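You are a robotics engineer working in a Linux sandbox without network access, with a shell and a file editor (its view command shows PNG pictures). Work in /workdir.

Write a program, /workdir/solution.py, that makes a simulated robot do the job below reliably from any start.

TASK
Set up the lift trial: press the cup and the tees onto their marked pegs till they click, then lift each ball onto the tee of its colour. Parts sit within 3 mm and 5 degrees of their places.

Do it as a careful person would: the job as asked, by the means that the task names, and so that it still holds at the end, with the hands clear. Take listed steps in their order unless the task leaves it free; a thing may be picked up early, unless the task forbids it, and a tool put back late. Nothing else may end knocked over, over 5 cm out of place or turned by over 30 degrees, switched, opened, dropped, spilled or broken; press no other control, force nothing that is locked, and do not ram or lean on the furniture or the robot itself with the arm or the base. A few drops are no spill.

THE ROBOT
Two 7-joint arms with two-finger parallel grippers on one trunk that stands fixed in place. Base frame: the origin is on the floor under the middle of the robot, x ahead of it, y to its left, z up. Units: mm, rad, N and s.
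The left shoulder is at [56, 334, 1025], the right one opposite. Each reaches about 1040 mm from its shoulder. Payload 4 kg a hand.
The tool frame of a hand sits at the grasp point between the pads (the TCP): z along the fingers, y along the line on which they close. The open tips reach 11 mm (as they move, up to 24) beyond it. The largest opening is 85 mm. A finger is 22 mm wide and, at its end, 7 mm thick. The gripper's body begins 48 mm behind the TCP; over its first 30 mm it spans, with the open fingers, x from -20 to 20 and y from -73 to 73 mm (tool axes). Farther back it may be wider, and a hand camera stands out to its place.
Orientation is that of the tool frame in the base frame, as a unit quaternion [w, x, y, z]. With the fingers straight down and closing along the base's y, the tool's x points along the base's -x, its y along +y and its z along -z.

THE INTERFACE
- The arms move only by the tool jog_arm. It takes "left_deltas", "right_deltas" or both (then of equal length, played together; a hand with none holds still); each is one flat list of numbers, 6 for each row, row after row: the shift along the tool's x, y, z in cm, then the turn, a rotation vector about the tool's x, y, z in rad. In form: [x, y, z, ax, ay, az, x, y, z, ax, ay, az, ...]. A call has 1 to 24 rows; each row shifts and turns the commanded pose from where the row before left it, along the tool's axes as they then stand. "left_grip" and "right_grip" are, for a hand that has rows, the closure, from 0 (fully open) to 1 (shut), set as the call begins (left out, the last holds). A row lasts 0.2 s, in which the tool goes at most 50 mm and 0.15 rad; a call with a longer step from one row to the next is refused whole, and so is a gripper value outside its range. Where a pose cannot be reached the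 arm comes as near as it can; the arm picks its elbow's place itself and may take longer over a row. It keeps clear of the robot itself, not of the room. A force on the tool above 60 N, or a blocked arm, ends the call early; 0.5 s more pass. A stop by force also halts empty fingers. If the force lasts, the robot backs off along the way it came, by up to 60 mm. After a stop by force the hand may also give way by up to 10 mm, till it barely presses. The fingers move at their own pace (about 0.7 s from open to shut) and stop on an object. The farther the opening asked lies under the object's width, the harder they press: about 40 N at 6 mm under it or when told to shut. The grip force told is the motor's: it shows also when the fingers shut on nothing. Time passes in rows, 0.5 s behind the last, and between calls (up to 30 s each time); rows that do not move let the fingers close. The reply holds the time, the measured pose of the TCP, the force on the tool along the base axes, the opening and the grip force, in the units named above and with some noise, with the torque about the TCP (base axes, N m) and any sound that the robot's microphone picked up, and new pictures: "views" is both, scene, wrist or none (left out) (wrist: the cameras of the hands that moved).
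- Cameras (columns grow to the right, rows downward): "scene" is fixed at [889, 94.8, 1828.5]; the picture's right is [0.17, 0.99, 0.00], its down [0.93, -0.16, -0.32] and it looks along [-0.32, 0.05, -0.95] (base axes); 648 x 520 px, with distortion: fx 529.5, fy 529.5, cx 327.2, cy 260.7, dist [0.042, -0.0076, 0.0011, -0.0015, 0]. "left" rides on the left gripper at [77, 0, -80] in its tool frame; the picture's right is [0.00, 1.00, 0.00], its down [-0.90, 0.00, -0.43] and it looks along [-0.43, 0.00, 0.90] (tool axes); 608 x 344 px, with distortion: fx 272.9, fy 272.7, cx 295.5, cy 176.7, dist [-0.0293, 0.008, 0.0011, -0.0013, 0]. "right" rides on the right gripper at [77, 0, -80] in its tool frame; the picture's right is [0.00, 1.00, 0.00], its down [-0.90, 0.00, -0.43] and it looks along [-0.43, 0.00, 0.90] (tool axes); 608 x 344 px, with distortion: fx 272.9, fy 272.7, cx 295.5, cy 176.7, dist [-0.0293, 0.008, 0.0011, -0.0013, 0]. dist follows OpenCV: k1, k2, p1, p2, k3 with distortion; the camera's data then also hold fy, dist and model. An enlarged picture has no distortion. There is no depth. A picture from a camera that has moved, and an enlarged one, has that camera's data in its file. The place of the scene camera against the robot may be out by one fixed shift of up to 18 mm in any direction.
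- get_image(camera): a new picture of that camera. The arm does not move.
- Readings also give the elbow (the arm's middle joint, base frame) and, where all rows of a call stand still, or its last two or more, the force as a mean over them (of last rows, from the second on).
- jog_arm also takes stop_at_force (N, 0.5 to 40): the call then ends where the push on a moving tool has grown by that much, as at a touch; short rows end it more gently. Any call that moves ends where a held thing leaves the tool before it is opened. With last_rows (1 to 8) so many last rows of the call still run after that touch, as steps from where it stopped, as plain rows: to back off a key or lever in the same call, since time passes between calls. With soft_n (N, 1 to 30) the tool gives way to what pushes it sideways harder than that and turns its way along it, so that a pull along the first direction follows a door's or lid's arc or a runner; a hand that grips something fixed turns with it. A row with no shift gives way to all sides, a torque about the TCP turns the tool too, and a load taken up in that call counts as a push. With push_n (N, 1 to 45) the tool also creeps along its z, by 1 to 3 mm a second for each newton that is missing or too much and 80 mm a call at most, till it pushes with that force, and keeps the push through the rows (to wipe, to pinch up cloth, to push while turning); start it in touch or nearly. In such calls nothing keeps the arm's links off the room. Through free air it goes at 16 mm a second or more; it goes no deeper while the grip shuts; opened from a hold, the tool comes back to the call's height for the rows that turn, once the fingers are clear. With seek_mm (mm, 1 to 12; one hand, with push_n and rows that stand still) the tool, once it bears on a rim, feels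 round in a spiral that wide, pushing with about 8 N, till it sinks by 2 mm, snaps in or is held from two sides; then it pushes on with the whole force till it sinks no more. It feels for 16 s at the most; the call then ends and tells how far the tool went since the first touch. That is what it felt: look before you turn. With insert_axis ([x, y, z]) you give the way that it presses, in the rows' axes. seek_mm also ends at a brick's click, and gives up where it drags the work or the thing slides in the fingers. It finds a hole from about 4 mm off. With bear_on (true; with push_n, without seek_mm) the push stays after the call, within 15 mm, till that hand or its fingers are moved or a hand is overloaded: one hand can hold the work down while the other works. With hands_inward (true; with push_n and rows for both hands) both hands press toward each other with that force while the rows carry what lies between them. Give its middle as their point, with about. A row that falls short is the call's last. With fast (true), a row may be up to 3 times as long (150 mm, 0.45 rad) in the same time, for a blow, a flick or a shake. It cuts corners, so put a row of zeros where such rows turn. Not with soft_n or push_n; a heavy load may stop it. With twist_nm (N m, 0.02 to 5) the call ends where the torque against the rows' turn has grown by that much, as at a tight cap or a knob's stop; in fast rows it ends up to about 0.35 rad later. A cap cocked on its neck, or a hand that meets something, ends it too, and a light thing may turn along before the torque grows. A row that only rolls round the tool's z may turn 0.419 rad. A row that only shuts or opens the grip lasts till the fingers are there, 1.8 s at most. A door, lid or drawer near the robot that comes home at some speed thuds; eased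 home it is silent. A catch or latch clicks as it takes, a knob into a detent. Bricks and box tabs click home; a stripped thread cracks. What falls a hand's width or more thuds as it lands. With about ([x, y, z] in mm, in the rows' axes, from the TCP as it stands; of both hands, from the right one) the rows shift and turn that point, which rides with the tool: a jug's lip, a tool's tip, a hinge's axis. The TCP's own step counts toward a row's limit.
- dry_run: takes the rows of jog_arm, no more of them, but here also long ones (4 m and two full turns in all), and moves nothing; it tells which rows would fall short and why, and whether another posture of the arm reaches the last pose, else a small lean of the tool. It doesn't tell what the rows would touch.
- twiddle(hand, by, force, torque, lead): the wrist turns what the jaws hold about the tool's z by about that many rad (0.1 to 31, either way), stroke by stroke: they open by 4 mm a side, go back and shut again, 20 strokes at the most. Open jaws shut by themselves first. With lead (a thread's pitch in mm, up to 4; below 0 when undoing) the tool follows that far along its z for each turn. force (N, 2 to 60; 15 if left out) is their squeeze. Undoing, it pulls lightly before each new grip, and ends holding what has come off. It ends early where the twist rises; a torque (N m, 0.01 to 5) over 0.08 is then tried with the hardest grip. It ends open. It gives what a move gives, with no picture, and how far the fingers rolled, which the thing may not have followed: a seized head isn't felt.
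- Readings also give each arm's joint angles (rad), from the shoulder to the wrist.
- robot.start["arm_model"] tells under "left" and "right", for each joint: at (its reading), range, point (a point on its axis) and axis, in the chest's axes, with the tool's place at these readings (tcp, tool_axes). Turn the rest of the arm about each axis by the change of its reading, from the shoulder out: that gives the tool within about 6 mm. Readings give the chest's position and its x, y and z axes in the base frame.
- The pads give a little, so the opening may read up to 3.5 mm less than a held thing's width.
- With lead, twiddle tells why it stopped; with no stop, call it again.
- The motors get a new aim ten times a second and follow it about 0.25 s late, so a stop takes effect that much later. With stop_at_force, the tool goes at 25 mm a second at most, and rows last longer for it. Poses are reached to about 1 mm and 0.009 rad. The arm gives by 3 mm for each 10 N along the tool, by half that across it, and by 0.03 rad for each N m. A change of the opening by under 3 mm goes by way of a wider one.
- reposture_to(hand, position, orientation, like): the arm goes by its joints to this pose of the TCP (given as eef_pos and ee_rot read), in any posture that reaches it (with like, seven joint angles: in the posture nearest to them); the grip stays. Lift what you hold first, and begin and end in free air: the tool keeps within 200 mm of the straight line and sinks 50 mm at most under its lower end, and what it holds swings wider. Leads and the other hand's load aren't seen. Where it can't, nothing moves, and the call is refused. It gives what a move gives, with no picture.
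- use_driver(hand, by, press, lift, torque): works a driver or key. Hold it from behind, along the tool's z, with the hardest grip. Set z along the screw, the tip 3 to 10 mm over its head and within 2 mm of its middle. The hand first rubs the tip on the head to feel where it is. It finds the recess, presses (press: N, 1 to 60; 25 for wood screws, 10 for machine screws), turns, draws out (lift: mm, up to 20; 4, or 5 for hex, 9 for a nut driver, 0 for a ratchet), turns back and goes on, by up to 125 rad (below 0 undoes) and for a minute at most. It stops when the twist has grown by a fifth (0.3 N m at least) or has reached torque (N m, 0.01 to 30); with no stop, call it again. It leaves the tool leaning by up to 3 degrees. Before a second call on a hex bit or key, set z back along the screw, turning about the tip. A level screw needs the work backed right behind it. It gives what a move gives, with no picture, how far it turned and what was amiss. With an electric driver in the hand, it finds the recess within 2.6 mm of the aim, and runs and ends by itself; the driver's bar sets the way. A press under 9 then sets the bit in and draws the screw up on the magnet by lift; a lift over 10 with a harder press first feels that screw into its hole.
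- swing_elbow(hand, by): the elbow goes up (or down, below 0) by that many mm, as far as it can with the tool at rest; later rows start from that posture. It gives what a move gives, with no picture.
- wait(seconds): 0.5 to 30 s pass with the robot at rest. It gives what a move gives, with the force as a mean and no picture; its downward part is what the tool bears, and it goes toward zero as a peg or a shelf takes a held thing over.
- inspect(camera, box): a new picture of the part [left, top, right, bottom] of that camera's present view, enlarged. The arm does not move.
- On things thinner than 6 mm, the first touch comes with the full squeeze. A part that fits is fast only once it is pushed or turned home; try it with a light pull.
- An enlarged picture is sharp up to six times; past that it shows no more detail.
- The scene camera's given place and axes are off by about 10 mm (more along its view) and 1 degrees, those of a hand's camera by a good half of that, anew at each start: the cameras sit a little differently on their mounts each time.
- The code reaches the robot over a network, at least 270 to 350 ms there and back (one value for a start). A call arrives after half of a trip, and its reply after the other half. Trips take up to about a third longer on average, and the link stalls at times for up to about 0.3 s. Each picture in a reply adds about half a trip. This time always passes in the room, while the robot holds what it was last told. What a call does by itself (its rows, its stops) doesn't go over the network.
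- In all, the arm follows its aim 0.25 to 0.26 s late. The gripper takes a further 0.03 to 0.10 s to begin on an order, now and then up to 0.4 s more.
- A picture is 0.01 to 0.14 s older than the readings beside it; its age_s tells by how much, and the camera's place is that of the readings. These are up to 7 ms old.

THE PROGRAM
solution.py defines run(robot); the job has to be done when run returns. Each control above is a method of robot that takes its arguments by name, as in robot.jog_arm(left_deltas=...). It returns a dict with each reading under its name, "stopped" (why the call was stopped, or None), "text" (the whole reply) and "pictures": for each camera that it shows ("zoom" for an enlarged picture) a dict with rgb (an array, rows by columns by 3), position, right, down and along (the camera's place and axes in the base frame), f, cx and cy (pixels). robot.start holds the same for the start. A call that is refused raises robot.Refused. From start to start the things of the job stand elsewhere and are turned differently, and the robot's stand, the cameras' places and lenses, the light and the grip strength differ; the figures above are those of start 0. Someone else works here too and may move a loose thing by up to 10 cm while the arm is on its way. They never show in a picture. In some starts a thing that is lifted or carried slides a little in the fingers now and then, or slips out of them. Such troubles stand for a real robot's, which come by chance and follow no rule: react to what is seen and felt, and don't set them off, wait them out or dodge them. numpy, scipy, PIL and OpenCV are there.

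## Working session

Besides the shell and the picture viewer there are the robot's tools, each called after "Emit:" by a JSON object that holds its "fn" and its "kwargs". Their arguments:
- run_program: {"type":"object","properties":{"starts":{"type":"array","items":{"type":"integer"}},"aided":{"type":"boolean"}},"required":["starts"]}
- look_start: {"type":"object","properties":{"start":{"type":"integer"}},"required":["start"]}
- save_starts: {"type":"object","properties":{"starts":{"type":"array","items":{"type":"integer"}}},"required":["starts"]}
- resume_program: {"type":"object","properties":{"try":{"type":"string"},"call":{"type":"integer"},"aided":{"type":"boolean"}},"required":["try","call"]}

Start 0 reads:
time: 0.0
left_eef_pos: [385.8, 672.6, 974.8]
left_ee_rot: [0.0, 0.0, 1.0, 0.0]
left_wrist_force: [0.5, 0.3, 0.4]
left_moment: [-0.01, -0.01, -0.02]
left_finger_gap: 85.3
left_grip_force: 0.1
left_joint angles: [-0.824, 0.449, -0.016, 1.513, 0.007, 1.18, -2.335]
left_elbow: [179.5, 469.1, 1402.6]
right_eef_pos: [443.0, -123.0, 1071.9]
right_ee_rot: [0.0, 0.0, 1.0, 0.0]
right_wrist_force: [0.5, -0.9, -0.8]
right_moment: [0.0, 0.0, 0.02]
right_finger_gap: 85.1
right_grip_force: 0.1
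right_joint angles: [0.094, 0.356, -0.585, 1.4, 0.195, 1.442, 2.466]
right_elbow: [204.8, -324.9, 1417.4]
chest position: [-0.0, 0.1, 1024.9]
chest axes: [[1.0, 0.0, 0.0], [0.0, 1.0, 0.0], [0.0, 0.0, 1.0]]
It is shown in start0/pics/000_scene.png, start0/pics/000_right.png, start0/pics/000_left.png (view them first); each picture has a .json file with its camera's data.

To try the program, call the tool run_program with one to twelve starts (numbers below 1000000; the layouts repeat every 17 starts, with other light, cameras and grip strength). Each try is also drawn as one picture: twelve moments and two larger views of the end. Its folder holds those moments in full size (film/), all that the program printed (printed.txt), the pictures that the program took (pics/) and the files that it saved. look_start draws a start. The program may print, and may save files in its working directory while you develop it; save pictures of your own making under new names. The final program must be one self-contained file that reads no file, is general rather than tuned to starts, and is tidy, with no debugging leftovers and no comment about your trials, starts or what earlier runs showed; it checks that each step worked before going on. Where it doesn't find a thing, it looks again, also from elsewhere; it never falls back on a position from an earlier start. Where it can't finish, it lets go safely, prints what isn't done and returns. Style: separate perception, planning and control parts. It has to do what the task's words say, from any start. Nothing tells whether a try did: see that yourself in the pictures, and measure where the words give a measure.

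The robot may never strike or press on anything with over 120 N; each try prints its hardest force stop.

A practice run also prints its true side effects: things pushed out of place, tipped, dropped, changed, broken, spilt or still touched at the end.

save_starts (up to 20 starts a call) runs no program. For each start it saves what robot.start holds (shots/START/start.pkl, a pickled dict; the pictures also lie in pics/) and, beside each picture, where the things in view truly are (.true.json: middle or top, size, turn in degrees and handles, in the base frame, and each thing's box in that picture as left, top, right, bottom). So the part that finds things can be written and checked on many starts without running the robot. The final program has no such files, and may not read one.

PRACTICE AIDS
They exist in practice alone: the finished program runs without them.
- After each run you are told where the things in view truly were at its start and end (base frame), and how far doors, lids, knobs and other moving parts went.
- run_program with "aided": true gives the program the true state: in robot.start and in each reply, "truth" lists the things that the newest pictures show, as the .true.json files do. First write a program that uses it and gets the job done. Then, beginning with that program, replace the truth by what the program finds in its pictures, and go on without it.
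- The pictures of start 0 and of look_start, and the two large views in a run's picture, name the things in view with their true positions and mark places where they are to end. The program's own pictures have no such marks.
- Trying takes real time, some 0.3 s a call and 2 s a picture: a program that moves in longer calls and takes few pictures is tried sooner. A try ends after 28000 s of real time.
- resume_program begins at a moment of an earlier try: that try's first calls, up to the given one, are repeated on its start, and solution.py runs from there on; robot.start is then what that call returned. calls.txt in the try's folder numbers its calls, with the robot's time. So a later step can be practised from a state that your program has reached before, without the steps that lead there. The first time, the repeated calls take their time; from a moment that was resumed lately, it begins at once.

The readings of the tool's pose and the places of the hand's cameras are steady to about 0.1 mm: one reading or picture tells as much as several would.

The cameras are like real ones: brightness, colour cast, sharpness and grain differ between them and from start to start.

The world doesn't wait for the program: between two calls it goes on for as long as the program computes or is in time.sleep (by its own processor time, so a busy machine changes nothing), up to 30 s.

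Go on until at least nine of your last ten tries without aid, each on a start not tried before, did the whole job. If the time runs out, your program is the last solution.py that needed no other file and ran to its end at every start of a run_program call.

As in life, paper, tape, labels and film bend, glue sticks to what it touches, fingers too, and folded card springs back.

```bash
cd /workdir; ls -laR . | head -50; cat start0/pics/*.json; nproc; free -g; python3 -c "import cv2, scipy, numpy; print(cv2.__version__, scipy.__version__, numpy.__version__)"
```

```text
.:
total 16
drwxr-xr-x  4 agent agent 4096 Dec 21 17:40 .
drwxr-xr-x 22 root  root  4096 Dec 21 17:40 ..
drwxr-xr-x  2 agent agent 4096 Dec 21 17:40 pics
drwxr-xr-x  3 agent agent 4096 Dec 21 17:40 start0

./pics:
total 8
drwxr-xr-x 2 agent agent 4096 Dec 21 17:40 .
drwxr-xr-x 4 agent agent 4096 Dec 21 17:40 ..

./start0:
total 12
drwxr-xr-x 3 agent agent 4096 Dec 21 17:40 .
drwxr-xr-x 4 agent agent 4096 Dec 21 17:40 ..
drwxr-xr-x 2 agent agent 4096 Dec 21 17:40 pics

./start0/pics:
total 924
drwxr-xr-x 2 agent agent   4096 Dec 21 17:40 .
drwxr-xr-x 3 agent agent   4096 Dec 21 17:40 ..
-rw-r--r-- 1 agent agent    272 Jan  1  1970 000_left.json
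-rw-r--r-- 1 agent agent 224668 Jan  1  1970 000_left.png
-rw-r--r-- 1 agent agent    273 Jan  1  1970 000_right.json
-rw-r--r-- 1 agent agent 267783 Jan  1  1970 000_right.png
-rw-r--r-- 1 agent agent    269 Jan  1  1970 000_scene.json
-rw-r--r-- 1 agent agent 427195 Jan  1  1970 000_scene.png
{"position": [309.5, 672.5, 1054.9], "right": [0.0002, 1.0, -0.0006], "down": [0.9021, 0.0001, 0.4313], "along": [0.4313, -0.0006, -0.9021], "f": 272.9, "cx": 295.5, "cy": 176.7, "fy": 272.7, "dist": [-0.0293, 0.008, 0.0011, -0.0013, 0], "model": "radial", "age_s": 0.039}{"position": [365.5, -122.4, 1152.1], "right": [0.0001, 1.0, -0.0008], "down": [0.9023, 0.0002, 0.4313], "along": [0.4313, -0.0008, -0.9023], "f": 272.9, "cx": 295.5, "cy": 176.7, "fy": 272.7, "dist": [-0.0293, 0.008, 0.0011, -0.0013, 0], "model": "radial", "age_s": 0.053}{"position": [889.0, 94.8, 1828.5], "right": [0.1655, 0.9862, 0.0], "down": [0.933, -0.1566, -0.324], "along": [-0.3195, 0.0536, -0.9461], "f": 529.5, "cx": 327.2, "cy": 260.7, "fy": 529.5, "dist": [0.042, -0.0076, 0.0011, -0.0015, 0], "model": "radial", "age_s": 0.08}2
               total        used        free      shared  buff/cache   available
Mem:               3           0           3           0           0           3
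Swap:              0           0           0
4.12.0 1.16.1 2.3.5
```

View /workdir/start0/pics/000_scene.png

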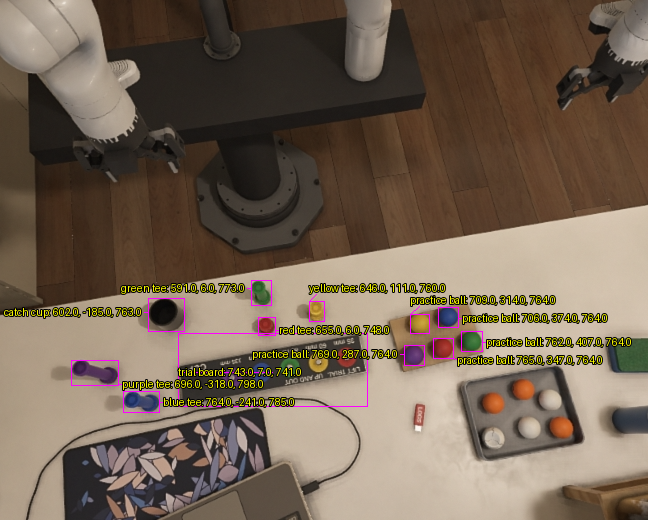

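View /workdir/start0/pics/000_right.png

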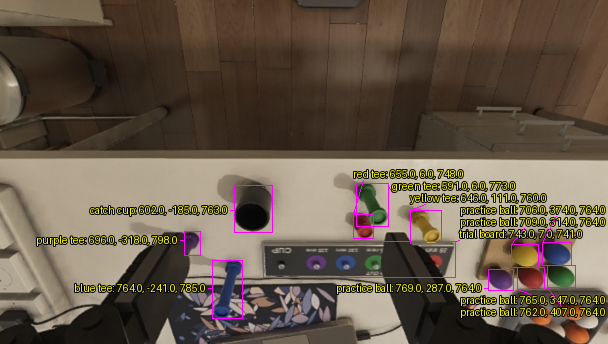

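View /workdir/start0/pics/000_left.png

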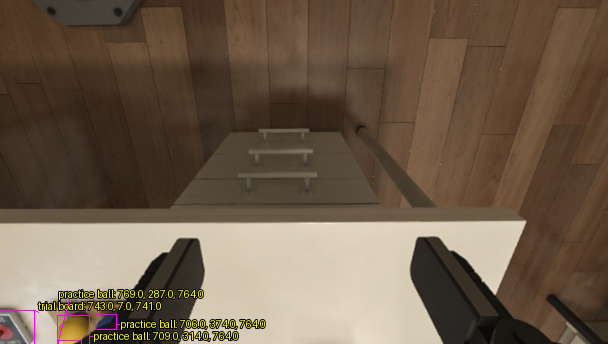

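Emit:
{"fn": "save_starts", "kwargs": {"starts": [0,1,2,3,4,5,6,7,8,9,10,11,12,13,14,15,16]}}

```text
shots/0: start.pkl, pics/000_scene.true.json, pics/000_right.true.json, pics/000_left.true.json
shots/1: start.pkl, pics/000_scene.true.json, pics/000_right.true.json, pics/000_left.true.json
shots/2: start.pkl, pics/000_scene.true.json, pics/000_right.true.json, pics/000_left.true.json
shots/3: start.pkl, pics/000_scene.true.json, pics/000_right.true.json, pics/000_left.true.json
shots/4: start.pkl, pics/000_scene.true.json, pics/000_right.true.json, pics/000_left.true.json
shots/5: start.pkl, pics/000_scene.true.json, pics/000_right.true.json, pics/000_left.true.json
shots/6: start.pkl, pics/000_scene.true.json, pics/000_right.true.json, pics/000_left.true.json
shots/7: start.pkl, pics/000_scene.true.json, pics/000_right.true.json, pics/000_left.true.json
shots/8: start.pkl, pics/000_scene.true.json, pics/000_right.true.json, pics/000_left.true.json
shots/9: start.pkl, pics/000_scene.true.json, pics/000_right.true.json, pics/000_left.true.json
shots/10: start.pkl, pics/000_scene.true.json, pics/000_right.true.json, pics/000_left.true.json
shots/11: start.pkl, pics/000_scene.true.json, pics/000_right.true.json, pics/000_left.true.json
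shots/12: start.pkl, pics/000_scene.true.json, pics/000_right.true.json, pics/000_left.true.json
shots/13: start.pkl, pics/000_scene.true.json, pics/000_right.true.json, pics/000_left.true.json
shots/14: start.pkl, pics/000_scene.true.json, pics/000_right.true.json, pics/000_left.true.json
shots/15: start.pkl, pics/000_scene.true.json, pics/000_right.true.json, pics/000_left.true.json
shots/16: start.pkl, pics/000_scene.true.json, pics/000_right.true.json, pics/000_left.true.json
```

```bash
cd /workdir; ls shots/0 shots/0/pics; cat shots/0/pics/000_scene.true.json; echo; python3 -c "
import pickle
s=pickle.load(open('shots/0/start.pkl','rb'))
for k,v in s.items():
    if k=='pictures':
        for c,p in v.items(): print(c,{a:(b.shape if a=='rgb' else b) for a,b in p.items()})
    else: print(k,repr(v))
"
```

```text
shots/0:
pics
start.pkl

shots/0/pics:
000_left.json
000_left.png
000_left.true.json
000_right.json
000_right.png
000_right.true.json
000_scene.json
000_scene.png
000_scene.true.json
{"time_s": 0.0, "things": [{"name": "trial board", "centre": [743.0, 7.0, 741.0], "size": [370.0, 80.0, 23.0], "yaw": -90.0, "tilt": 0, "foot_top_z": [730.0, 753.0], "box": [178, 333, 367, 406]}, {"name": "practice ball", "centre": [765.0, 347.0, 764.0], "size": [40.0, 40.0, 40.0], "yaw": -177.0, "tilt": 0, "foot_top_z": [744.0, 784.0], "box": [433, 338, 453, 358]}, {"name": "practice ball", "centre": [709.0, 314.0, 764.0], "size": [40.0, 40.0, 40.0], "yaw": -177.0, "tilt": 0, "foot_top_z": [744.0, 784.0], "box": [410, 314, 429, 333]}, {"name": "practice ball", "centre": [762.0, 407.0, 764.0], "size": [40.0, 40.0, 40.0], "yaw": -177.0, "tilt": 0, "foot_top_z": [744.0, 784.0], "box": [461, 331, 482, 351]}, {"name": "practice ball", "centre": [706.0, 374.0, 764.0], "size": [40.0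, 40.0, 40.0], "yaw": -177.0, "tilt": 0, "foot_top_z": [744.0, 784.0], "box": [438, 307, 458, 327]}, {"name": "practice ball", "centre": [769.0, 287.0, 764.0], "size": [40.0, 40.0, 40.0], "yaw": -177.0, "tilt": 0, "foot_top_z": [744.0, 784.0], "box": [404, 345, 424, 365]}, {"name": "red tee", "centre": [655.0, 6.0, 748.0], "size": [32.0, 32.0, 35.0], "yaw": -80.0, "tilt": 0, "foot_top_z": [730.0, 765.0], "box": [258, 317, 275, 335]}, {"name": "yellow tee", "centre": [646.0, 111.0, 760.0], "size": [32.0, 32.0, 60.0], "yaw": -110.0, "tilt": 0, "foot_top_z": [730.0, 790.0], "box": [309, 301, 324, 321]}, {"name": "green tee", "centre": [591.0, 6.0, 773.0], "size": [32.0, 32.0, 85.0], "yaw": -73.0, "tilt": 0, "foot_top_z": [730.0, 815.0], "box": [251, 280, 271, 305]}, {"name": "blue tee", "centre": [764.0, -241.0, 785.0], "size": [32.0, 32.0, 110.0], "yaw": -106.0, "tilt": 0, "foot_top_z": [730.0, 840.0], "box": [123, 391, 159, 412]}, {"name": "purple tee", "centre": [696.0, -318.0, 798.0], "size": [32.0, 32.0, 135.0], "yaw": -60.0, "tilt": 0, "foot_top_z": [730.0, 865.0], "box": [71, 360, 118, 385]}, {"name": "catch cup", "centre": [602.0, -185.0, 763.0], "size": [56.0, 56.0, 66.0], "yaw": -98.0, "tilt": 0, "foot_top_z": [730.0, 796.0], "box": [148, 298, 184, 331]}]}
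stopped None
text 'time: 0.0\nleft_eef_pos: [385.8, 672.6, 974.8]\nleft_ee_rot: [0.0, 0.0, 1.0, 0.0]\nleft_wrist_force: [0.5, 0.3, 0.4]\nleft_moment: [-0.01, -0.01, -0.02]\nleft_finger_gap: 85.3\nleft_grip_force: 0.1\nleft_joint angles: [-0.824, 0.449, -0.016, 1.513, 0.007, 1.18, -2.335]\nleft_elbow: [179.5, 469.1, 1402.6]\nright_eef_pos: [443.0, -123.0, 1071.9]\nright_ee_rot: [0.0, 0.0, 1.0, 0.0]\nright_wrist_force: [0.5, -0.9, -0.8]\nright_moment: [0.0, 0.0, 0.02]\nright_finger_gap: 85.1\nright_grip_force: 0.1\nright_joint angles: [0.094, 0.356, -0.585, 1.4, 0.195, 1.442, 2.466]\nright_elbow: [204.8, -324.9, 1417.4]\nchest position: [-0.0, 0.1, 1024.9]\nchest axes: [[1.0, 0.0, 0.0], [0.0, 1.0, 0.0], [0.0, 0.0, 1.0]]'
time 0.0
left_eef_pos [385.8, 672.6, 974.8]
left_ee_rot [0.0, 0.0, 1.0, 0.0]
left_wrist_force [0.5, 0.3, 0.4]
left_moment [-0.01, -0.01, -0.02]
left_finger_gap 85.3
left_grip_force 0.1
left_joint angles [-0.824, 0.449, -0.016, 1.513, 0.007, 1.18, -2.335]
left_elbow [179.5, 469.1, 1402.6]
right_eef_pos [443.0, -123.0, 1071.9]
right_ee_rot [0.0, 0.0, 1.0, 0.0]
right_wrist_force [0.5, -0.9, -0.8]
right_moment [0.0, 0.0, 0.02]
right_finger_gap 85.1
right_grip_force 0.1
right_joint angles [0.094, 0.356, -0.585, 1.4, 0.195, 1.442, 2.466]
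right_elbow [204.8, -324.9, 1417.4]
chest position [-0.0, 0.1, 1024.9]
chest axes [[1.0, 0.0, 0.0], [0.0, 1.0, 0.0], [0.0, 0.0, 1.0]]
scene {'position': array([ 889. ,   94.8, 1828.5]), 'right': array([0.1655, 0.9862, 0.    ]), 'down': array([ 0.933 , -0.1566, -0.324 ]), 'along': array([-0.3195,  0.0536, -0.9461]), 'f': 529.5, 'cx': 327.2, 'cy': 260.7, 'fy': 529.5, 'dist': array([ 0.042 , -0.0076,  0.0011, -0.0015,  0.    ]), 'model': 'radial', 'age_s': 0.08, 'rgb': (520, 648, 3)}
right {'position': array([ 365.5, -122.4, 1152.1]), 'right': array([ 1.e-04,  1.e+00, -8.e-04]), 'down': array([9.023e-01, 2.000e-04, 4.313e-01]), 'along': array([ 4.313e-01, -8.000e-04, -9.023e-01]), 'f': 272.9, 'cx': 295.5, 'cy': 176.7, 'fy': 272.7, 'dist': array([-0.0293,  0.008 ,  0.0011, -0.0013,  0.    ]), 'model': 'radial', 'age_s': 0.053, 'rgb': (344, 608, 3)}
left {'position': array([ 309.5,  672.5, 1054.9]), 'right': array([ 2.e-04,  1.e+00, -6.e-04]), 'down': array([9.021e-01, 1.000e-04, 4.313e-01]), 'along': array([ 4.313e-01, -6.000e-04, -9.021e-01]), 'f': 272.9, 'cx': 295.5, 'cy': 176.7, 'fy': 272.7, 'dist': array([-0.0293,  0.008 ,  0.0011, -0.0013,  0.    ]), 'model': 'radial', 'age_s': 0.039, 'rgb': (344, 608, 3)}
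arm_model {'left': {'at': [-0.82432, 0.44803, -0.01641, 1.5132, 0.00768, 1.18037, -2.33508], 'range': [[-3.05433, 3.05433], [-2.19911, 2.19911], [-3.05433, 3.05433], [0.03491, 2.53073], [-3.05433, 3.05433], [-2.04204, 2.04204], [-3.05433, 3.05433]], 'point': [[60.0, 330.0, -128.4], [56.1, 333.6, 0.0], [113.3, 404.9, 189.6], [179.8, 467.4, 379.3], [317.8, 602.1, 300.0], [385.7, 672.7, 259.7], [385.8, 672.6, 92.3]], 'axis': [[0.0, 0.0, -1.0], [-0.7341, 0.6791, 0.0], [0.2942, 0.318, 0.9013], [-0.7239, 0.6899, -0.0071], [0.64, 0.6676, -0.3805], [-0.7219, 0.692, -0.0001], [0.0001, 0.0, -1.0]], 'slides': [False, False, False, False, False, False, False], 'tcp': [385.8, 672.6, -49.8], 'tool_axes': [[-1.0, 0.0, -0.0001], [0.0, 1.0, 0.0], [0.0001, 0.0, -1.0]]}, 'right': {'at': [0.09407, 0.35657, -0.58503, 1.40028, 0.196, 1.44251, 2.4665], 'range': [[-3.05433, 3.05433], [-2.19911, 2.19911], [-3.05433, 3.05433], [0.03491, 2.53073], [-3.05433, 3.05433], [-2.04204, 2.04204], [-3.05433, 3.05433]], 'point': [[60.0, -330.0, -128.4], [60.5, -335.4, 0.0], [134.2, -334.8, 197.1], [203.6, -322.9, 395.5], [361.2, -188.8, 370.1], [443.1, -123.0, 356.5], [443.0, -122.9, 189.1]], 'axis': [[0.0, 0.0, 1.0], [-0.0939, 0.9956, 0.0], [-0.3476, -0.0328, -0.9371], [-0.5935, 0.7814, 0.1928], [-0.7743, -0.6197, 0.1279], [-0.6249, 0.7807, -0.0004], [-0.0003, 0.0002, 1.0]], 'slides': [False, False, False, False, False, False, False], 'tcp': [443.1, -122.9, 47.0], 'tool_axes': [[-1.0, 0.0, -0.0003], [0.0, 1.0, -0.0002], [0.0003, -0.0002, -1.0]]}}
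```

```bash
cd /workdir; cat > tools_list.py <<'E'
import pickle,json,sys
import numpy as np
for i in range(17):
    s=pickle.load(open(f'shots/{i}/start.pkl','rb'))
    print('---',i,s['left_eef_pos'],s['left_ee_rot'],s['right_eef_pos'],s['right_ee_rot'],s['pictures']['scene']['position'],s['pictures']['scene']['along'],s['pictures']['scene']['f'],s['pictures']['scene']['rgb'].shape,s['pictures']['right']['f'],s['chest position'])
    t=json.load(open(f'shots/{i}/pics/000_scene.true.json'))
    for th in t['things']:
        print('  ',th['name'],th['centre'],th['size'],th['yaw'],th['foot_top_z'])
E
python3 tools_list.py
```

```text
--- 0 [385.8, 672.6, 974.8] [0.0, 0.0, 1.0, 0.0] [443.0, -123.0, 1071.9] [0.0, 0.0, 1.0, 0.0] [ 889.    94.8 1828.5] [-0.3195  0.0536 -0.9461] 529.5 (520, 648, 3) 272.9 [-0.0, 0.1, 1024.9]
   trial board [743.0, 7.0, 741.0] [370.0, 80.0, 23.0] -90.0 [730.0, 753.0]
   practice ball [765.0, 347.0, 764.0] [40.0, 40.0, 40.0] -177.0 [744.0, 784.0]
   practice ball [709.0, 314.0, 764.0] [40.0, 40.0, 40.0] -177.0 [744.0, 784.0]
   practice ball [762.0, 407.0, 764.0] [40.0, 40.0, 40.0] -177.0 [744.0, 784.0]
   practice ball [706.0, 374.0, 764.0] [40.0, 40.0, 40.0] -177.0 [744.0, 784.0]
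   practice ball [769.0, 287.0, 764.0] [40.0, 40.0, 40.0] -177.0 [744.0, 784.0]
   red tee [655.0, 6.0, 748.0] [32.0, 32.0, 35.0] -80.0 [730.0, 765.0]
   yellow tee [646.0, 111.0, 760.0] [32.0, 32.0, 60.0] -110.0 [730.0, 790.0]
   green tee [591.0, 6.0, 773.0] [32.0, 32.0, 85.0] -73.0 [730.0, 815.0]
   blue tee [764.0, -241.0, 785.0] [32.0, 32.0, 110.0] -106.0 [730.0, 840.0]
   purple tee [696.0, -318.0, 798.0] [32.0, 32.0, 135.0] -60.0 [730.0, 865.0]
   catch cup [602.0, -185.0, 763.0] [56.0, 56.0, 66.0] -98.0 [730.0, 796.0]
--- 1 [482.5, 249.7, 1022.6] [0.0, 0.0, 1.0, 0.0] [501.1, -211.0, 1035.5] [0.001, 0.001, 1.0, 0.0] [ 737.1  -14.7 1699.6] [-0.1176  0.0821 -0.9897] 518.8 (520, 648, 3) 272.9 [-0.1, 0.0, 1024.7]
   trial board [737.0, -14.0, 741.0] [370.0, 80.0, 23.0] -92.0 [730.0, 753.0]
   practice ball [682.0, 303.0, 764.0] [40.0, 40.0, 40.0] -168.0 [744.0, 784.0]
   practice ball [632.0, 261.0, 764.0] [40.0, 40.0, 40.0] -168.0 [744.0, 784.0]
   practice ball [670.0, 362.0, 764.0] [40.0, 40.0, 40.0] -168.0 [744.0, 784.0]
   practice ball [619.0, 320.0, 764.0] [40.0, 40.0, 40.0] -168.0 [744.0, 784.0]
   practice ball [695.0, 244.0, 764.0] [40.0, 40.0, 40.0] -168.0 [744.0, 784.0]
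   red tee [652.0, -38.0, 748.0] [32.0, 32.0, 35.0] -96.0 [730.0, 765.0]
   yellow tee [641.0, 99.0, 760.0] [32.0, 32.0, 60.0] -77.0 [730.0, 790.0]
   green tee [645.0, -141.0, 773.0] [32.0, 32.0, 85.0] -88.0 [730.0, 815.0]
   blue tee [757.0, -262.0, 785.0] [32.0, 32.0, 110.0] -87.0 [730.0, 840.0]
   purple tee [695.0, -254.0, 798.0] [32.0, 32.0, 135.0] -93.0 [730.0, 865.0]
   catch cup [598.0, -216.0, 763.0] [56.0, 56.0, 66.0] -100.0 [730.0, 796.0]
   ball rest [654.0, 297.0, 738.0] [170.0, 108.0, 17.0] -78.0 [730.0, 747.0]
--- 2 [487.3, 241.0, 1038.8] [0.0, 0.0, 1.0, 0.0] [439.8, -133.8, 1076.7] [0.0, 0.0, 1.0, 0.0] [ 757.6   25.7 1730. ] [-0.192   0.0225 -0.9811] 543.9 (520, 648, 3) 272.9 [0.1, -0.0, 1024.7]
   trial board [733.0, 8.0, 741.0] [370.0, 80.0, 23.0] -91.0 [730.0, 753.0]
   practice ball [652.0, 317.0, 764.0] [40.0, 40.0, 40.0] 179.0 [744.0, 784.0]
   practice ball [594.0, 289.0, 764.0] [40.0, 40.0, 40.0] 179.0 [744.0, 784.0]
   practice ball [654.0, 377.0, 764.0] [40.0, 40.0, 40.0] 179.0 [744.0, 784.0]
   practice ball [595.0, 349.0, 764.0] [40.0, 40.0, 40.0] 179.0 [744.0, 784.0]
   practice ball [651.0, 257.0, 764.0] [40.0, 40.0, 40.0] 179.0 [744.0, 784.0]
   red tee [637.0, -55.0, 748.0] [32.0, 32.0, 35.0] -108.0 [730.0, 765.0]
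   yellow tee [578.0, 65.0, 760.0] [32.0, 32.0, 60.0] -73.0 [730.0, 790.0]
   green tee [570.0, -17.0, 773.0] [32.0, 32.0, 85.0] -76.0 [730.0, 815.0]
   blue tee [758.0, -248.0, 785.0] [32.0, 32.0, 110.0] -122.0 [730.0, 840.0]
   purple tee [739.0, -355.0, 798.0] [32.0, 32.0, 135.0] -106.0 [730.0, 865.0]
   catch cup [590.0, -206.0, 763.0] [56.0, 56.0, 66.0] -72.0 [730.0, 796.0]
   ball rest [623.0, 318.0, 738.0] [170.0, 108.0, 17.0] -91.0 [730.0, 747.0]
--- 3 [471.0, 271.3, 1030.0] [0.0, 0.0, 1.0, 0.001] [516.8, -167.8, 1011.7] [0.0, 0.001, 1.0, 0.0] [ 682.    79.4 1727.7] [-0.1269  0.0035 -0.9919] 555.6 (520, 648, 3) 272.9 [-0.0, -0.0, 1024.7]
   trial board [747.0, 4.0, 741.0] [370.0, 80.0, 23.0] -89.0 [730.0, 753.0]
   practice ball [679.0, 347.0, 764.0] [40.0, 40.0, 40.0] -156.0 [744.0, 784.0]
   practice ball [638.0, 296.0, 764.0] [40.0, 40.0, 40.0] -156.0 [744.0, 784.0]
   practice ball [654.0, 402.0, 764.0] [40.0, 40.0, 40.0] -156.0 [744.0, 784.0]
   practice ball [613.0, 351.0, 764.0] [40.0, 40.0, 40.0] -156.0 [744.0, 784.0]
   practice ball [703.0, 293.0, 764.0] [40.0, 40.0, 40.0] -156.0 [744.0, 784.0]
   red tee [651.0, 23.0, 748.0] [32.0, 32.0, 35.0] -70.0 [730.0, 765.0]
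   yellow tee [593.0, 58.0, 760.0] [32.0, 32.0, 60.0] -109.0 [730.0, 790.0]
   green tee [662.0, -56.0, 773.0] [32.0, 32.0, 85.0] -105.0 [730.0, 815.0]
   blue tee [659.0, -142.0, 785.0] [32.0, 32.0, 110.0] -84.0 [730.0, 840.0]
   purple tee [703.0, -292.0, 798.0] [32.0, 32.0, 135.0] -107.0 [730.0, 865.0]
   catch cup [622.0, -266.0, 763.0] [56.0, 56.0, 66.0] -69.0 [730.0, 796.0]
   ball rest [652.0, 335.0, 738.0] [170.0, 108.0, 17.0] -66.0 [730.0, 747.0]
--- 4 [553.9, 294.1, 973.6] [0.0, 0.0, 1.0, 0.0] [521.1, -153.8, 995.2] [0.0, 0.0, 1.0, 0.0] [ 825.1  109.1 1738. ] [-0.2609 -0.0324 -0.9648] 559.5 (520, 648, 3) 272.9 [0.1, 0.1, 1024.8]
   trial board [728.0, 1.0, 741.0] [370.0, 80.0, 23.0] -91.0 [730.0, 753.0]
   practice ball [751.0, 363.0, 764.0] [40.0, 40.0, 40.0] -162.0 [744.0, 784.0]
   practice ball [706.0, 316.0, 764.0] [40.0, 40.0, 40.0] -162.0 [744.0, 784.0]
   practice ball [733.0, 420.0, 764.0] [40.0, 40.0, 40.0] -162.0 [744.0, 784.0]
   practice ball [687.0, 373.0, 764.0] [40.0, 40.0, 40.0] -162.0 [744.0, 784.0]
   practice ball [770.0, 306.0, 764.0] [40.0, 40.0, 40.0] -162.0 [744.0, 784.0]
   red tee [645.0, -19.0, 748.0] [32.0, 32.0, 35.0] -87.0 [730.0, 765.0]
   yellow tee [636.0, 70.0, 760.0] [32.0, 32.0, 60.0] -90.0 [730.0, 790.0]
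   green tee [581.0, 1.0, 773.0] [32.0, 32.0, 85.0] -114.0 [730.0, 815.0]
   blue tee [626.0, -136.0, 785.0] [32.0, 32.0, 110.0] -78.0 [730.0, 840.0]
   purple tee [691.0, -309.0, 798.0] [32.0, 32.0, 135.0] -78.0 [730.0, 865.0]
   catch cup [601.0, -210.0, 763.0] [56.0, 56.0, 66.0] -78.0 [730.0, 796.0]
   ball rest [724.0, 354.0, 738.0] [170.0, 108.0, 17.0] -72.0 [730.0, 747.0]
   usb stick [886.0, 275.0, 734.0] [18.0, 8.0, 51.0] -110.0 [730.0, 738.0]
   table tennis ball [885.0, 420.0, 754.0] [40.0, 40.0, 40.0] 179.0 [734.0, 774.0]
   table tennis ball [870.0, 485.0, 754.0] [40.0, 40.0, 40.0] -15.0 [734.0, 774.0]
--- 5 [492.7, 229.7, 1045.2] [0.0, 0.0, 1.0, 0.0] [492.9, -229.2, 1003.0] [0.001, 0.0, 1.0, 0.0] [ 839.4  -76.4 1741.2] [-0.2363  0.1749 -0.9558] 553.6 (520, 648, 3) 272.9 [-0.2, -0.1, 1025.0]
   trial board [740.0, 15.0, 741.0] [370.0, 80.0, 23.0] -91.0 [730.0, 753.0]
   practice ball [754.0, 363.0, 764.0] [40.0, 40.0, 40.0] -155.0 [744.0, 784.0]
   practice ball [714.0, 311.0, 764.0] [40.0, 40.0, 40.0] -155.0 [744.0, 784.0]
   practice ball [729.0, 417.0, 764.0] [40.0, 40.0, 40.0] -155.0 [744.0, 784.0]
   practice ball [689.0, 366.0, 764.0] [40.0, 40.0, 40.0] -155.0 [744.0, 784.0]
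   practice ball [779.0, 308.0, 764.0] [40.0, 40.0, 40.0] -155.0 [744.0, 784.0]
   red tee [616.0, -13.0, 748.0] [32.0, 32.0, 35.0] -82.0 [730.0, 765.0]
   yellow tee [660.0, 62.0, 760.0] [32.0, 32.0, 60.0] -73.0 [730.0, 790.0]
   green tee [653.0, -145.0, 773.0] [32.0, 32.0, 85.0] -115.0 [730.0, 815.0]
   blue tee [713.0, -266.0, 785.0] [32.0, 32.0, 110.0] -106.0 [730.0, 840.0]
   purple tee [705.0, -342.0, 798.0] [32.0, 32.0, 135.0] -104.0 [730.0, 865.0]
   catch cup [644.0, -244.0, 763.0] [56.0, 56.0, 66.0] -104.0 [730.0, 796.0]
   ball rest [728.0, 350.0, 738.0] [170.0, 108.0, 17.0] -65.0 [730.0, 747.0]
--- 6 [481.0, 253.1, 1063.8] [0.0, 0.0, 1.0, 0.0] [521.3, -152.6, 1034.3] [0.0, 0.0, 1.0, 0.0] [ 748.6   50.6 1736. ] [-0.2122  0.0225 -0.977 ] 565.7 (520, 648, 3) 272.9 [0.0, -0.1, 1024.9]
   trial board [745.0, 0.0, 741.0] [370.0, 80.0, 23.0] -90.0 [730.0, 753.0]
   practice ball [744.0, 318.0, 764.0] [40.0, 40.0, 40.0] -158.0 [744.0, 784.0]
   practice ball [701.0, 269.0, 764.0] [40.0, 40.0, 40.0] -158.0 [744.0, 784.0]
   practice ball [721.0, 374.0, 764.0] [40.0, 40.0, 40.0] -158.0 [744.0, 784.0]
   practice ball [679.0, 325.0, 764.0] [40.0, 40.0, 40.0] -158.0 [744.0, 784.0]
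   practice ball [766.0, 263.0, 764.0] [40.0, 40.0, 40.0] -158.0 [744.0, 784.0]
   red tee [624.0, 65.0, 748.0] [32.0, 32.0, 35.0] -125.0 [730.0, 765.0]
   yellow tee [661.0, 135.0, 760.0] [32.0, 32.0, 60.0] -56.0 [730.0, 790.0]
   green tee [642.0, -129.0, 773.0] [32.0, 32.0, 85.0] -86.0 [730.0, 815.0]
   blue tee [732.0, -230.0, 785.0] [32.0, 32.0, 110.0] -88.0 [730.0, 840.0]
   purple tee [712.0, -314.0, 798.0] [32.0, 32.0, 135.0] -83.0 [730.0, 865.0]
   catch cup [635.0, -217.0, 763.0] [56.0, 56.0, 66.0] -95.0 [730.0, 796.0]
   ball rest [717.0, 308.0, 738.0] [170.0, 108.0, 17.0] -68.0 [730.0, 747.0]
--- 7 [508.3, 191.9, 1051.0] [0.0, 0.0, 1.0, 0.0] [506.2, -197.3, 970.9] [0.0, 0.0, 1.0, 0.0] [ 716.9  -16.1 1724.1] [-0.1394  0.1255 -0.9823] 527.1 (520, 648, 3) 272.9 [-0.1, 0.0, 1024.7]
   trial board [736.0, -13.0, 741.0] [370.0, 80.0, 23.0] -94.0 [730.0, 753.0]
   practice ball [689.0, 309.0, 764.0] [40.0, 40.0, 40.0] -176.0 [744.0, 784.0]
   practice ball [633.0, 274.0, 764.0] [40.0, 40.0, 40.0] -176.0 [744.0, 784.0]
   practice ball [684.0, 368.0, 764.0] [40.0, 40.0, 40.0] -176.0 [744.0, 784.0]
   practice ball [629.0, 334.0, 764.0] [40.0, 40.0, 40.0] -176.0 [744.0, 784.0]
   practice ball [694.0, 249.0, 764.0] [40.0, 40.0, 40.0] -176.0 [744.0, 784.0]
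   red tee [645.0, -46.0, 748.0] [32.0, 32.0, 35.0] -89.0 [730.0, 765.0]
   yellow tee [594.0, 25.0, 760.0] [32.0, 32.0, 60.0] -96.0 [730.0, 790.0]
   green tee [627.0, -97.0, 773.0] [32.0, 32.0, 85.0] -89.0 [730.0, 815.0]
   blue tee [672.0, -235.0, 785.0] [32.0, 32.0, 110.0] -82.0 [730.0, 840.0]
   purple tee [659.0, -322.0, 798.0] [32.0, 32.0, 135.0] -84.0 [730.0, 865.0]
   catch cup [598.0, -188.0, 763.0] [56.0, 56.0, 66.0] -118.0 [730.0, 796.0]
   ball rest [660.0, 306.0, 738.0] [170.0, 108.0, 17.0] -86.0 [730.0, 747.0]
--- 8 [468.6, 275.7, 1008.5] [0.001, 0.0, 1.0, 0.0] [505.3, -199.8, 1044.2] [0.0, 0.001, 1.0, 0.0] [ 807.4  179.8 1698. ] [-0.2259 -0.1491 -0.9627] 590.0 (520, 648, 3) 272.9 [-0.2, 0.0, 1024.6]
   trial board [735.0, 14.0, 741.0] [370.0, 80.0, 23.0] -92.0 [730.0, 753.0]
   practice ball [683.0, 305.0, 764.0] [40.0, 40.0, 40.0] 148.0 [744.0, 784.0]
   practice ball [618.0, 310.0, 764.0] [40.0, 40.0, 40.0] 148.0 [744.0, 784.0]
   practice ball [715.0, 355.0, 764.0] [40.0, 40.0, 40.0] 148.0 [744.0, 784.0]
   practice ball [650.0, 361.0, 764.0] [40.0, 40.0, 40.0] 148.0 [744.0, 784.0]
   practice ball [651.0, 254.0, 764.0] [40.0, 40.0, 40.0] 148.0 [744.0, 784.0]
   red tee [646.0, 35.0, 748.0] [32.0, 32.0, 35.0] -77.0 [730.0, 765.0]
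   yellow tee [607.0, 96.0, 760.0] [32.0, 32.0, 60.0] -115.0 [730.0, 790.0]
   green tee [640.0, -108.0, 773.0] [32.0, 32.0, 85.0] -105.0 [730.0, 815.0]
   blue tee [715.0, -224.0, 785.0] [32.0, 32.0, 110.0] -76.0 [730.0, 840.0]
   purple tee [741.0, -319.0, 798.0] [32.0, 32.0, 135.0] -117.0 [730.0, 865.0]
   catch cup [613.0, -176.0, 763.0] [56.0, 56.0, 66.0] -86.0 [730.0, 796.0]
   ball rest [659.0, 320.0, 738.0] [170.0, 108.0, 17.0] -122.0 [730.0, 747.0]
--- 9 [477.1, 260.2, 999.1] [0.0, 0.0, 1.0, 0.0] [442.5, -125.4, 1048.6] [0.0, 0.0, 1.0, 0.0] [ 698.4   91.5 1709. ] [-0.0771 -0.0961 -0.9924] 463.5 (520, 648, 3) 272.9 [-0.1, -0.0, 1024.9]
   trial board [740.0, -6.0, 741.0] [370.0, 80.0, 23.0] -90.0 [730.0, 753.0]
   practice ball [712.0, 298.0, 764.0] [40.0, 40.0, 40.0] -165.0 [744.0, 784.0]
   practice ball [664.0, 254.0, 764.0] [40.0, 40.0, 40.0] -165.0 [744.0, 784.0]
   practice ball [697.0, 356.0, 764.0] [40.0, 40.0, 40.0] -165.0 [744.0, 784.0]
   practice ball [649.0, 312.0, 764.0] [40.0, 40.0, 40.0] -165.0 [744.0, 784.0]
   practice ball [728.0, 240.0, 764.0] [40.0, 40.0, 40.0] -165.0 [744.0, 784.0]
   red tee [646.0, 8.0, 748.0] [32.0, 32.0, 35.0] -84.0 [730.0, 765.0]
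   yellow tee [649.0, 87.0, 760.0] [32.0, 32.0, 60.0] -111.0 [730.0, 790.0]
   green tee [643.0, -90.0, 773.0] [32.0, 32.0, 85.0] -84.0 [730.0, 815.0]
   blue tee [750.0, -255.0, 785.0] [32.0, 32.0, 110.0] -100.0 [730.0, 840.0]
   purple tee [629.0, -187.0, 798.0] [32.0, 32.0, 135.0] -108.0 [730.0, 865.0]
   catch cup [622.0, -262.0, 763.0] [56.0, 56.0, 66.0] -67.0 [730.0, 796.0]
   ball rest [684.0, 290.0, 738.0] [170.0, 108.0, 17.0] -75.0 [730.0, 747.0]
--- 10 [486.4, 242.1, 989.2] [0.0, 0.0, 1.0, 0.0] [436.4, -144.6, 1065.4] [0.0, 0.0, 1.0, 0.0] [ 785.2    7.5 1733.4] [-0.1659  0.0801 -0.9829] 602.6 (520, 648, 3) 272.9 [-0.1, 0.0, 1024.7]
   trial board [731.0, 8.0, 741.0] [370.0, 80.0, 23.0] -91.0 [730.0, 753.0]
   practice ball [711.0, 321.0, 764.0] [40.0, 40.0, 40.0] 149.0 [744.0, 784.0]
   practice ball [645.0, 326.0, 764.0] [40.0, 40.0, 40.0] 149.0 [744.0, 784.0]
   practice ball [742.0, 372.0, 764.0] [40.0, 40.0, 40.0] 149.0 [744.0, 784.0]
   practice ball [677.0, 377.0, 764.0] [40.0, 40.0, 40.0] 149.0 [744.0, 784.0]
   practice ball [679.0, 270.0, 764.0] [40.0, 40.0, 40.0] 149.0 [744.0, 784.0]
   red tee [622.0, 23.0, 748.0] [32.0, 32.0, 35.0] -94.0 [730.0, 765.0]
   yellow tee [645.0, 87.0, 760.0] [32.0, 32.0, 60.0] -68.0 [730.0, 790.0]
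   green tee [590.0, -57.0, 773.0] [32.0, 32.0, 85.0] -99.0 [730.0, 815.0]
   blue tee [632.0, -170.0, 785.0] [32.0, 32.0, 110.0] -111.0 [730.0, 840.0]
   purple tee [746.0, -305.0, 798.0] [32.0, 32.0, 135.0] -76.0 [730.0, 865.0]
   catch cup [632.0, -253.0, 763.0] [56.0, 56.0, 66.0] -82.0 [730.0, 796.0]
   ball rest [686.0, 336.0, 738.0] [170.0, 108.0, 17.0] -121.0 [730.0, 747.0]
--- 11 [387.1, 670.1, 995.6] [0.0, 0.001, 1.0, 0.0] [524.7, -140.6, 1009.2] [0.0, 0.0, 1.0, 0.001] [ 642.3 -161.  1832.2] [-0.0649  0.1792 -0.9817] 500.6 (520, 648, 3) 272.9 [-0.1, -0.0, 1024.8]
   trial board [731.0, -1.0, 741.0] [370.0, 80.0, 23.0] -91.0 [730.0, 753.0]
   practice ball [697.0, 326.0, 764.0] [40.0, 40.0, 40.0] 145.0 [744.0, 784.0]
   practice ball [632.0, 334.0, 764.0] [40.0, 40.0, 40.0] 145.0 [744.0, 784.0]
   practice ball [731.0, 375.0, 764.0] [40.0, 40.0, 40.0] 145.0 [744.0, 784.0]
   practice ball [666.0, 383.0, 764.0] [40.0, 40.0, 40.0] 145.0 [744.0, 784.0]
   practice ball [663.0, 276.0, 764.0] [40.0, 40.0, 40.0] 145.0 [744.0, 784.0]
   red tee [628.0, 65.0, 748.0] [32.0, 32.0, 35.0] -116.0 [730.0, 765.0]
   yellow tee [643.0, 146.0, 760.0] [32.0, 32.0, 60.0] -67.0 [730.0, 790.0]
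   green tee [653.0, -87.0, 773.0] [32.0, 32.0, 85.0] -96.0 [730.0, 815.0]
   blue tee [753.0, -277.0, 785.0] [32.0, 32.0, 110.0] -88.0 [730.0, 840.0]
   purple tee [685.0, -344.0, 798.0] [32.0, 32.0, 135.0] -94.0 [730.0, 865.0]
   catch cup [621.0, -234.0, 763.0] [56.0, 56.0, 66.0] -89.0 [730.0, 796.0]
--- 12 [472.1, 269.4, 1029.4] [0.0, 0.0, 1.0, 0.001] [516.0, -171.0, 1012.9] [0.001, 0.001, 1.0, 0.0] [ 610.    96.9 1745.3] [ 0.0893 -0.0954 -0.9914] 572.3 (520, 648, 3) 272.9 [-0.1, 0.0, 1024.9]
   trial board [733.0, 14.0, 741.0] [370.0, 80.0, 23.0] -88.0 [730.0, 753.0]
   practice ball [688.0, 307.0, 764.0] [40.0, 40.0, 40.0] 172.0 [744.0, 784.0]
   practice ball [627.0, 285.0, 764.0] [40.0, 40.0, 40.0] 172.0 [744.0, 784.0]
   practice ball [697.0, 366.0, 764.0] [40.0, 40.0, 40.0] 172.0 [744.0, 784.0]
   practice ball [635.0, 345.0, 764.0] [40.0, 40.0, 40.0] 172.0 [744.0, 784.0]
   practice ball [680.0, 248.0, 764.0] [40.0, 40.0, 40.0] 172.0 [744.0, 784.0]
   red tee [642.0, 41.0, 748.0] [32.0, 32.0, 35.0] -89.0 [730.0, 765.0]
   yellow tee [625.0, 123.0, 760.0] [32.0, 32.0, 60.0] -101.0 [730.0, 790.0]
   green tee [635.0, -111.0, 773.0] [32.0, 32.0, 85.0] -111.0 [730.0, 815.0]
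   blue tee [754.0, -259.0, 785.0] [32.0, 32.0, 110.0] -102.0 [730.0, 840.0]
   purple tee [660.0, -341.0, 798.0] [32.0, 32.0, 135.0] -72.0 [730.0, 865.0]
   catch cup [618.0, -227.0, 763.0] [56.0, 56.0, 66.0] -68.0 [730.0, 796.0]
   ball rest [660.0, 311.0, 738.0] [170.0, 108.0, 17.0] -98.0 [730.0, 747.0]
--- 13 [477.4, 259.8, 1044.5] [0.0, 0.0, 1.0, 0.001] [511.3, -184.2, 992.7] [0.001, 0.001, 1.0, 0.0] [ 744.   -22.8 1718.1] [-0.1089  0.1183 -0.987 ] 491.6 (520, 648, 3) 272.9 [0.1, 0.0, 1024.8]
   trial board [741.0, -2.0, 741.0] [370.0, 80.0, 23.0] -88.0 [730.0, 753.0]
   practice ball [743.0, 305.0, 764.0] [40.0, 40.0, 40.0] 177.0 [744.0, 784.0]
   practice ball [683.0, 278.0, 764.0] [40.0, 40.0, 40.0] 177.0 [744.0, 784.0]
   practice ball [746.0, 364.0, 764.0] [40.0, 40.0, 40.0] 177.0 [744.0, 784.0]
   practice ball [686.0, 338.0, 764.0] [40.0, 40.0, 40.0] 177.0 [744.0, 784.0]
   practice ball [740.0, 245.0, 764.0] [40.0, 40.0, 40.0] 177.0 [744.0, 784.0]
   red tee [631.0, -16.0, 748.0] [32.0, 32.0, 35.0] -84.0 [730.0, 765.0]
   yellow tee [602.0, 60.0, 760.0] [32.0, 32.0, 60.0] -103.0 [730.0, 790.0]
   green tee [637.0, -82.0, 773.0] [32.0, 32.0, 85.0] -78.0 [730.0, 815.0]
   blue tee [739.0, -249.0, 785.0] [32.0, 32.0, 110.0] -93.0 [730.0, 840.0]
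   purple tee [652.0, -275.0, 798.0] [32.0, 32.0, 135.0] -91.0 [730.0, 865.0]
   catch cup [630.0, -157.0, 763.0] [56.0, 56.0, 66.0] -73.0 [730.0, 796.0]
   ball rest [714.0, 306.0, 738.0] [170.0, 108.0, 17.0] -93.0 [730.0, 747.0]
--- 14 [463.2, 284.5, 1071.7] [0.001, 0.0, 1.0, 0.0] [425.4, -175.1, 1066.5] [0.001, 0.001, 1.0, 0.001] [ 667.   14. 1753.] [-0.0757  0.0883 -0.9932] 567.8 (520, 648, 3) 272.9 [-0.0, -0.0, 1024.8]
   trial board [741.0, -1.0, 741.0] [370.0, 80.0, 23.0] -92.0 [730.0, 753.0]
   practice ball [734.0, 334.0, 764.0] [40.0, 40.0, 40.0] -158.0 [744.0, 784.0]
   practice ball [691.0, 285.0, 764.0] [40.0, 40.0, 40.0] -158.0 [744.0, 784.0]
   practice ball [712.0, 390.0, 764.0] [40.0, 40.0, 40.0] -158.0 [744.0, 784.0]
   practice ball [669.0, 341.0, 764.0] [40.0, 40.0, 40.0] -158.0 [744.0, 784.0]
   practice ball [756.0, 279.0, 764.0] [40.0, 40.0, 40.0] -158.0 [744.0, 784.0]
   red tee [650.0, 35.0, 748.0] [32.0, 32.0, 35.0] -89.0 [730.0, 765.0]
   yellow tee [581.0, 51.0, 760.0] [32.0, 32.0, 60.0] -55.0 [730.0, 790.0]
   green tee [614.0, -56.0, 773.0] [32.0, 32.0, 85.0] -124.0 [730.0, 815.0]
   blue tee [619.0, -143.0, 785.0] [32.0, 32.0, 110.0] -78.0 [730.0, 840.0]
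   purple tee [608.0, -313.0, 798.0] [32.0, 32.0, 135.0] -106.0 [730.0, 865.0]
   catch cup [605.0, -233.0, 763.0] [56.0, 56.0, 66.0] -91.0 [730.0, 796.0]
   ball rest [707.0, 324.0, 738.0] [170.0, 108.0, 17.0] -68.0 [730.0, 747.0]
--- 15 [482.1, 250.8, 1049.8] [0.0, 0.0, 1.0, 0.001] [510.2, -187.3, 1043.0] [0.0, 0.0, 1.0, 0.0] [ 575.   318.1 1696.7] [ 0.0426 -0.3466 -0.937 ] 525.5 (520, 648, 3) 272.9 [0.1, -0.0, 1024.8]
   trial board [730.0, -17.0, 741.0] [370.0, 80.0, 23.0] -89.0 [730.0, 753.0]
   practice ball [768.0, 280.0, 764.0] [40.0, 40.0, 40.0] -176.0 [744.0, 784.0]
   practice ball [712.0, 246.0, 764.0] [40.0, 40.0, 40.0] -176.0 [744.0, 784.0]
   practice ball [765.0, 340.0, 764.0] [40.0, 40.0, 40.0] -176.0 [744.0, 784.0]
   practice ball [709.0, 306.0, 764.0] [40.0, 40.0, 40.0] -176.0 [744.0, 784.0]
   practice ball [772.0, 220.0, 764.0] [40.0, 40.0, 40.0] -176.0 [744.0, 784.0]
   red tee [625.0, -53.0, 748.0] [32.0, 32.0, 35.0] -70.0 [730.0, 765.0]
   yellow tee [616.0, 107.0, 760.0] [32.0, 32.0, 60.0] -71.0 [730.0, 790.0]
   green tee [581.0, 19.0, 773.0] [32.0, 32.0, 85.0] -88.0 [730.0, 815.0]
   blue tee [708.0, -245.0, 785.0] [32.0, 32.0, 110.0] -65.0 [730.0, 840.0]
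   purple tee [764.0, -320.0, 798.0] [32.0, 32.0, 135.0] -95.0 [730.0, 865.0]
   catch cup [631.0, -268.0, 763.0] [56.0, 56.0, 66.0] -115.0 [730.0, 796.0]
   ball rest [739.0, 278.0, 738.0] [170.0, 108.0, 17.0] -86.0 [730.0, 747.0]
--- 16 [502.4, 207.1, 1034.1] [0.0, 0.0, 1.0, 0.0] [435.8, -146.8, 1070.8] [0.0, 0.001, 1.0, 0.0] [ 778.9  266.1 1700.3] [-0.2171 -0.232  -0.9482] 482.0 (520, 648, 3) 272.9 [-0.1, 0.1, 1024.9]
   trial board [745.0, 0.0, 741.0] [370.0, 80.0, 23.0] -90.0 [730.0, 753.0]
   practice ball [682.0, 328.0, 764.0] [40.0, 40.0, 40.0] 149.0 [744.0, 784.0]
   practice ball [617.0, 332.0, 764.0] [40.0, 40.0, 40.0] 149.0 [744.0, 784.0]
   practice ball [712.0, 379.0, 764.0] [40.0, 40.0, 40.0] 149.0 [744.0, 784.0]
   practice ball [647.0, 383.0, 764.0] [40.0, 40.0, 40.0] 149.0 [744.0, 784.0]
   practice ball [651.0, 276.0, 764.0] [40.0, 40.0, 40.0] 149.0 [744.0, 784.0]
   red tee [656.0, 35.0, 748.0] [32.0, 32.0, 35.0] -92.0 [730.0, 765.0]
   yellow tee [588.0, 65.0, 760.0] [32.0, 32.0, 60.0] -100.0 [730.0, 790.0]
   green tee [571.0, 4.0, 773.0] [32.0, 32.0, 85.0] -80.0 [730.0, 815.0]
   blue tee [708.0, -256.0, 785.0] [32.0, 32.0, 110.0] -70.0 [730.0, 840.0]
   purple tee [666.0, -329.0, 798.0] [32.0, 32.0, 135.0] -58.0 [730.0, 865.0]
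   catch cup [596.0, -196.0, 763.0] [56.0, 56.0, 66.0] -68.0 [730.0, 796.0]
   ball rest [657.0, 343.0, 738.0] [170.0, 108.0, 17.0] -121.0 [730.0, 747.0]
```

```bash
cd /workdir; mkdir -p v; python3 -c "
import pickle,numpy as np
from PIL import Image
for g,rng in enumerate([range(0,6),range(6,12),range(12,17)]):
    ims=[pickle.load(open(f'shots/{i}/start.pkl','rb'))['pictures']['scene']['rgb'] for i in rng]
    while len(ims)<6: ims.append(ims[0]*0)
    Image.fromarray(np.vstack([np.hstack(ims[:3]),np.hstack(ims[3:])])).save(f'v/sc{g}.png')
"
```

```text
(no output)
```

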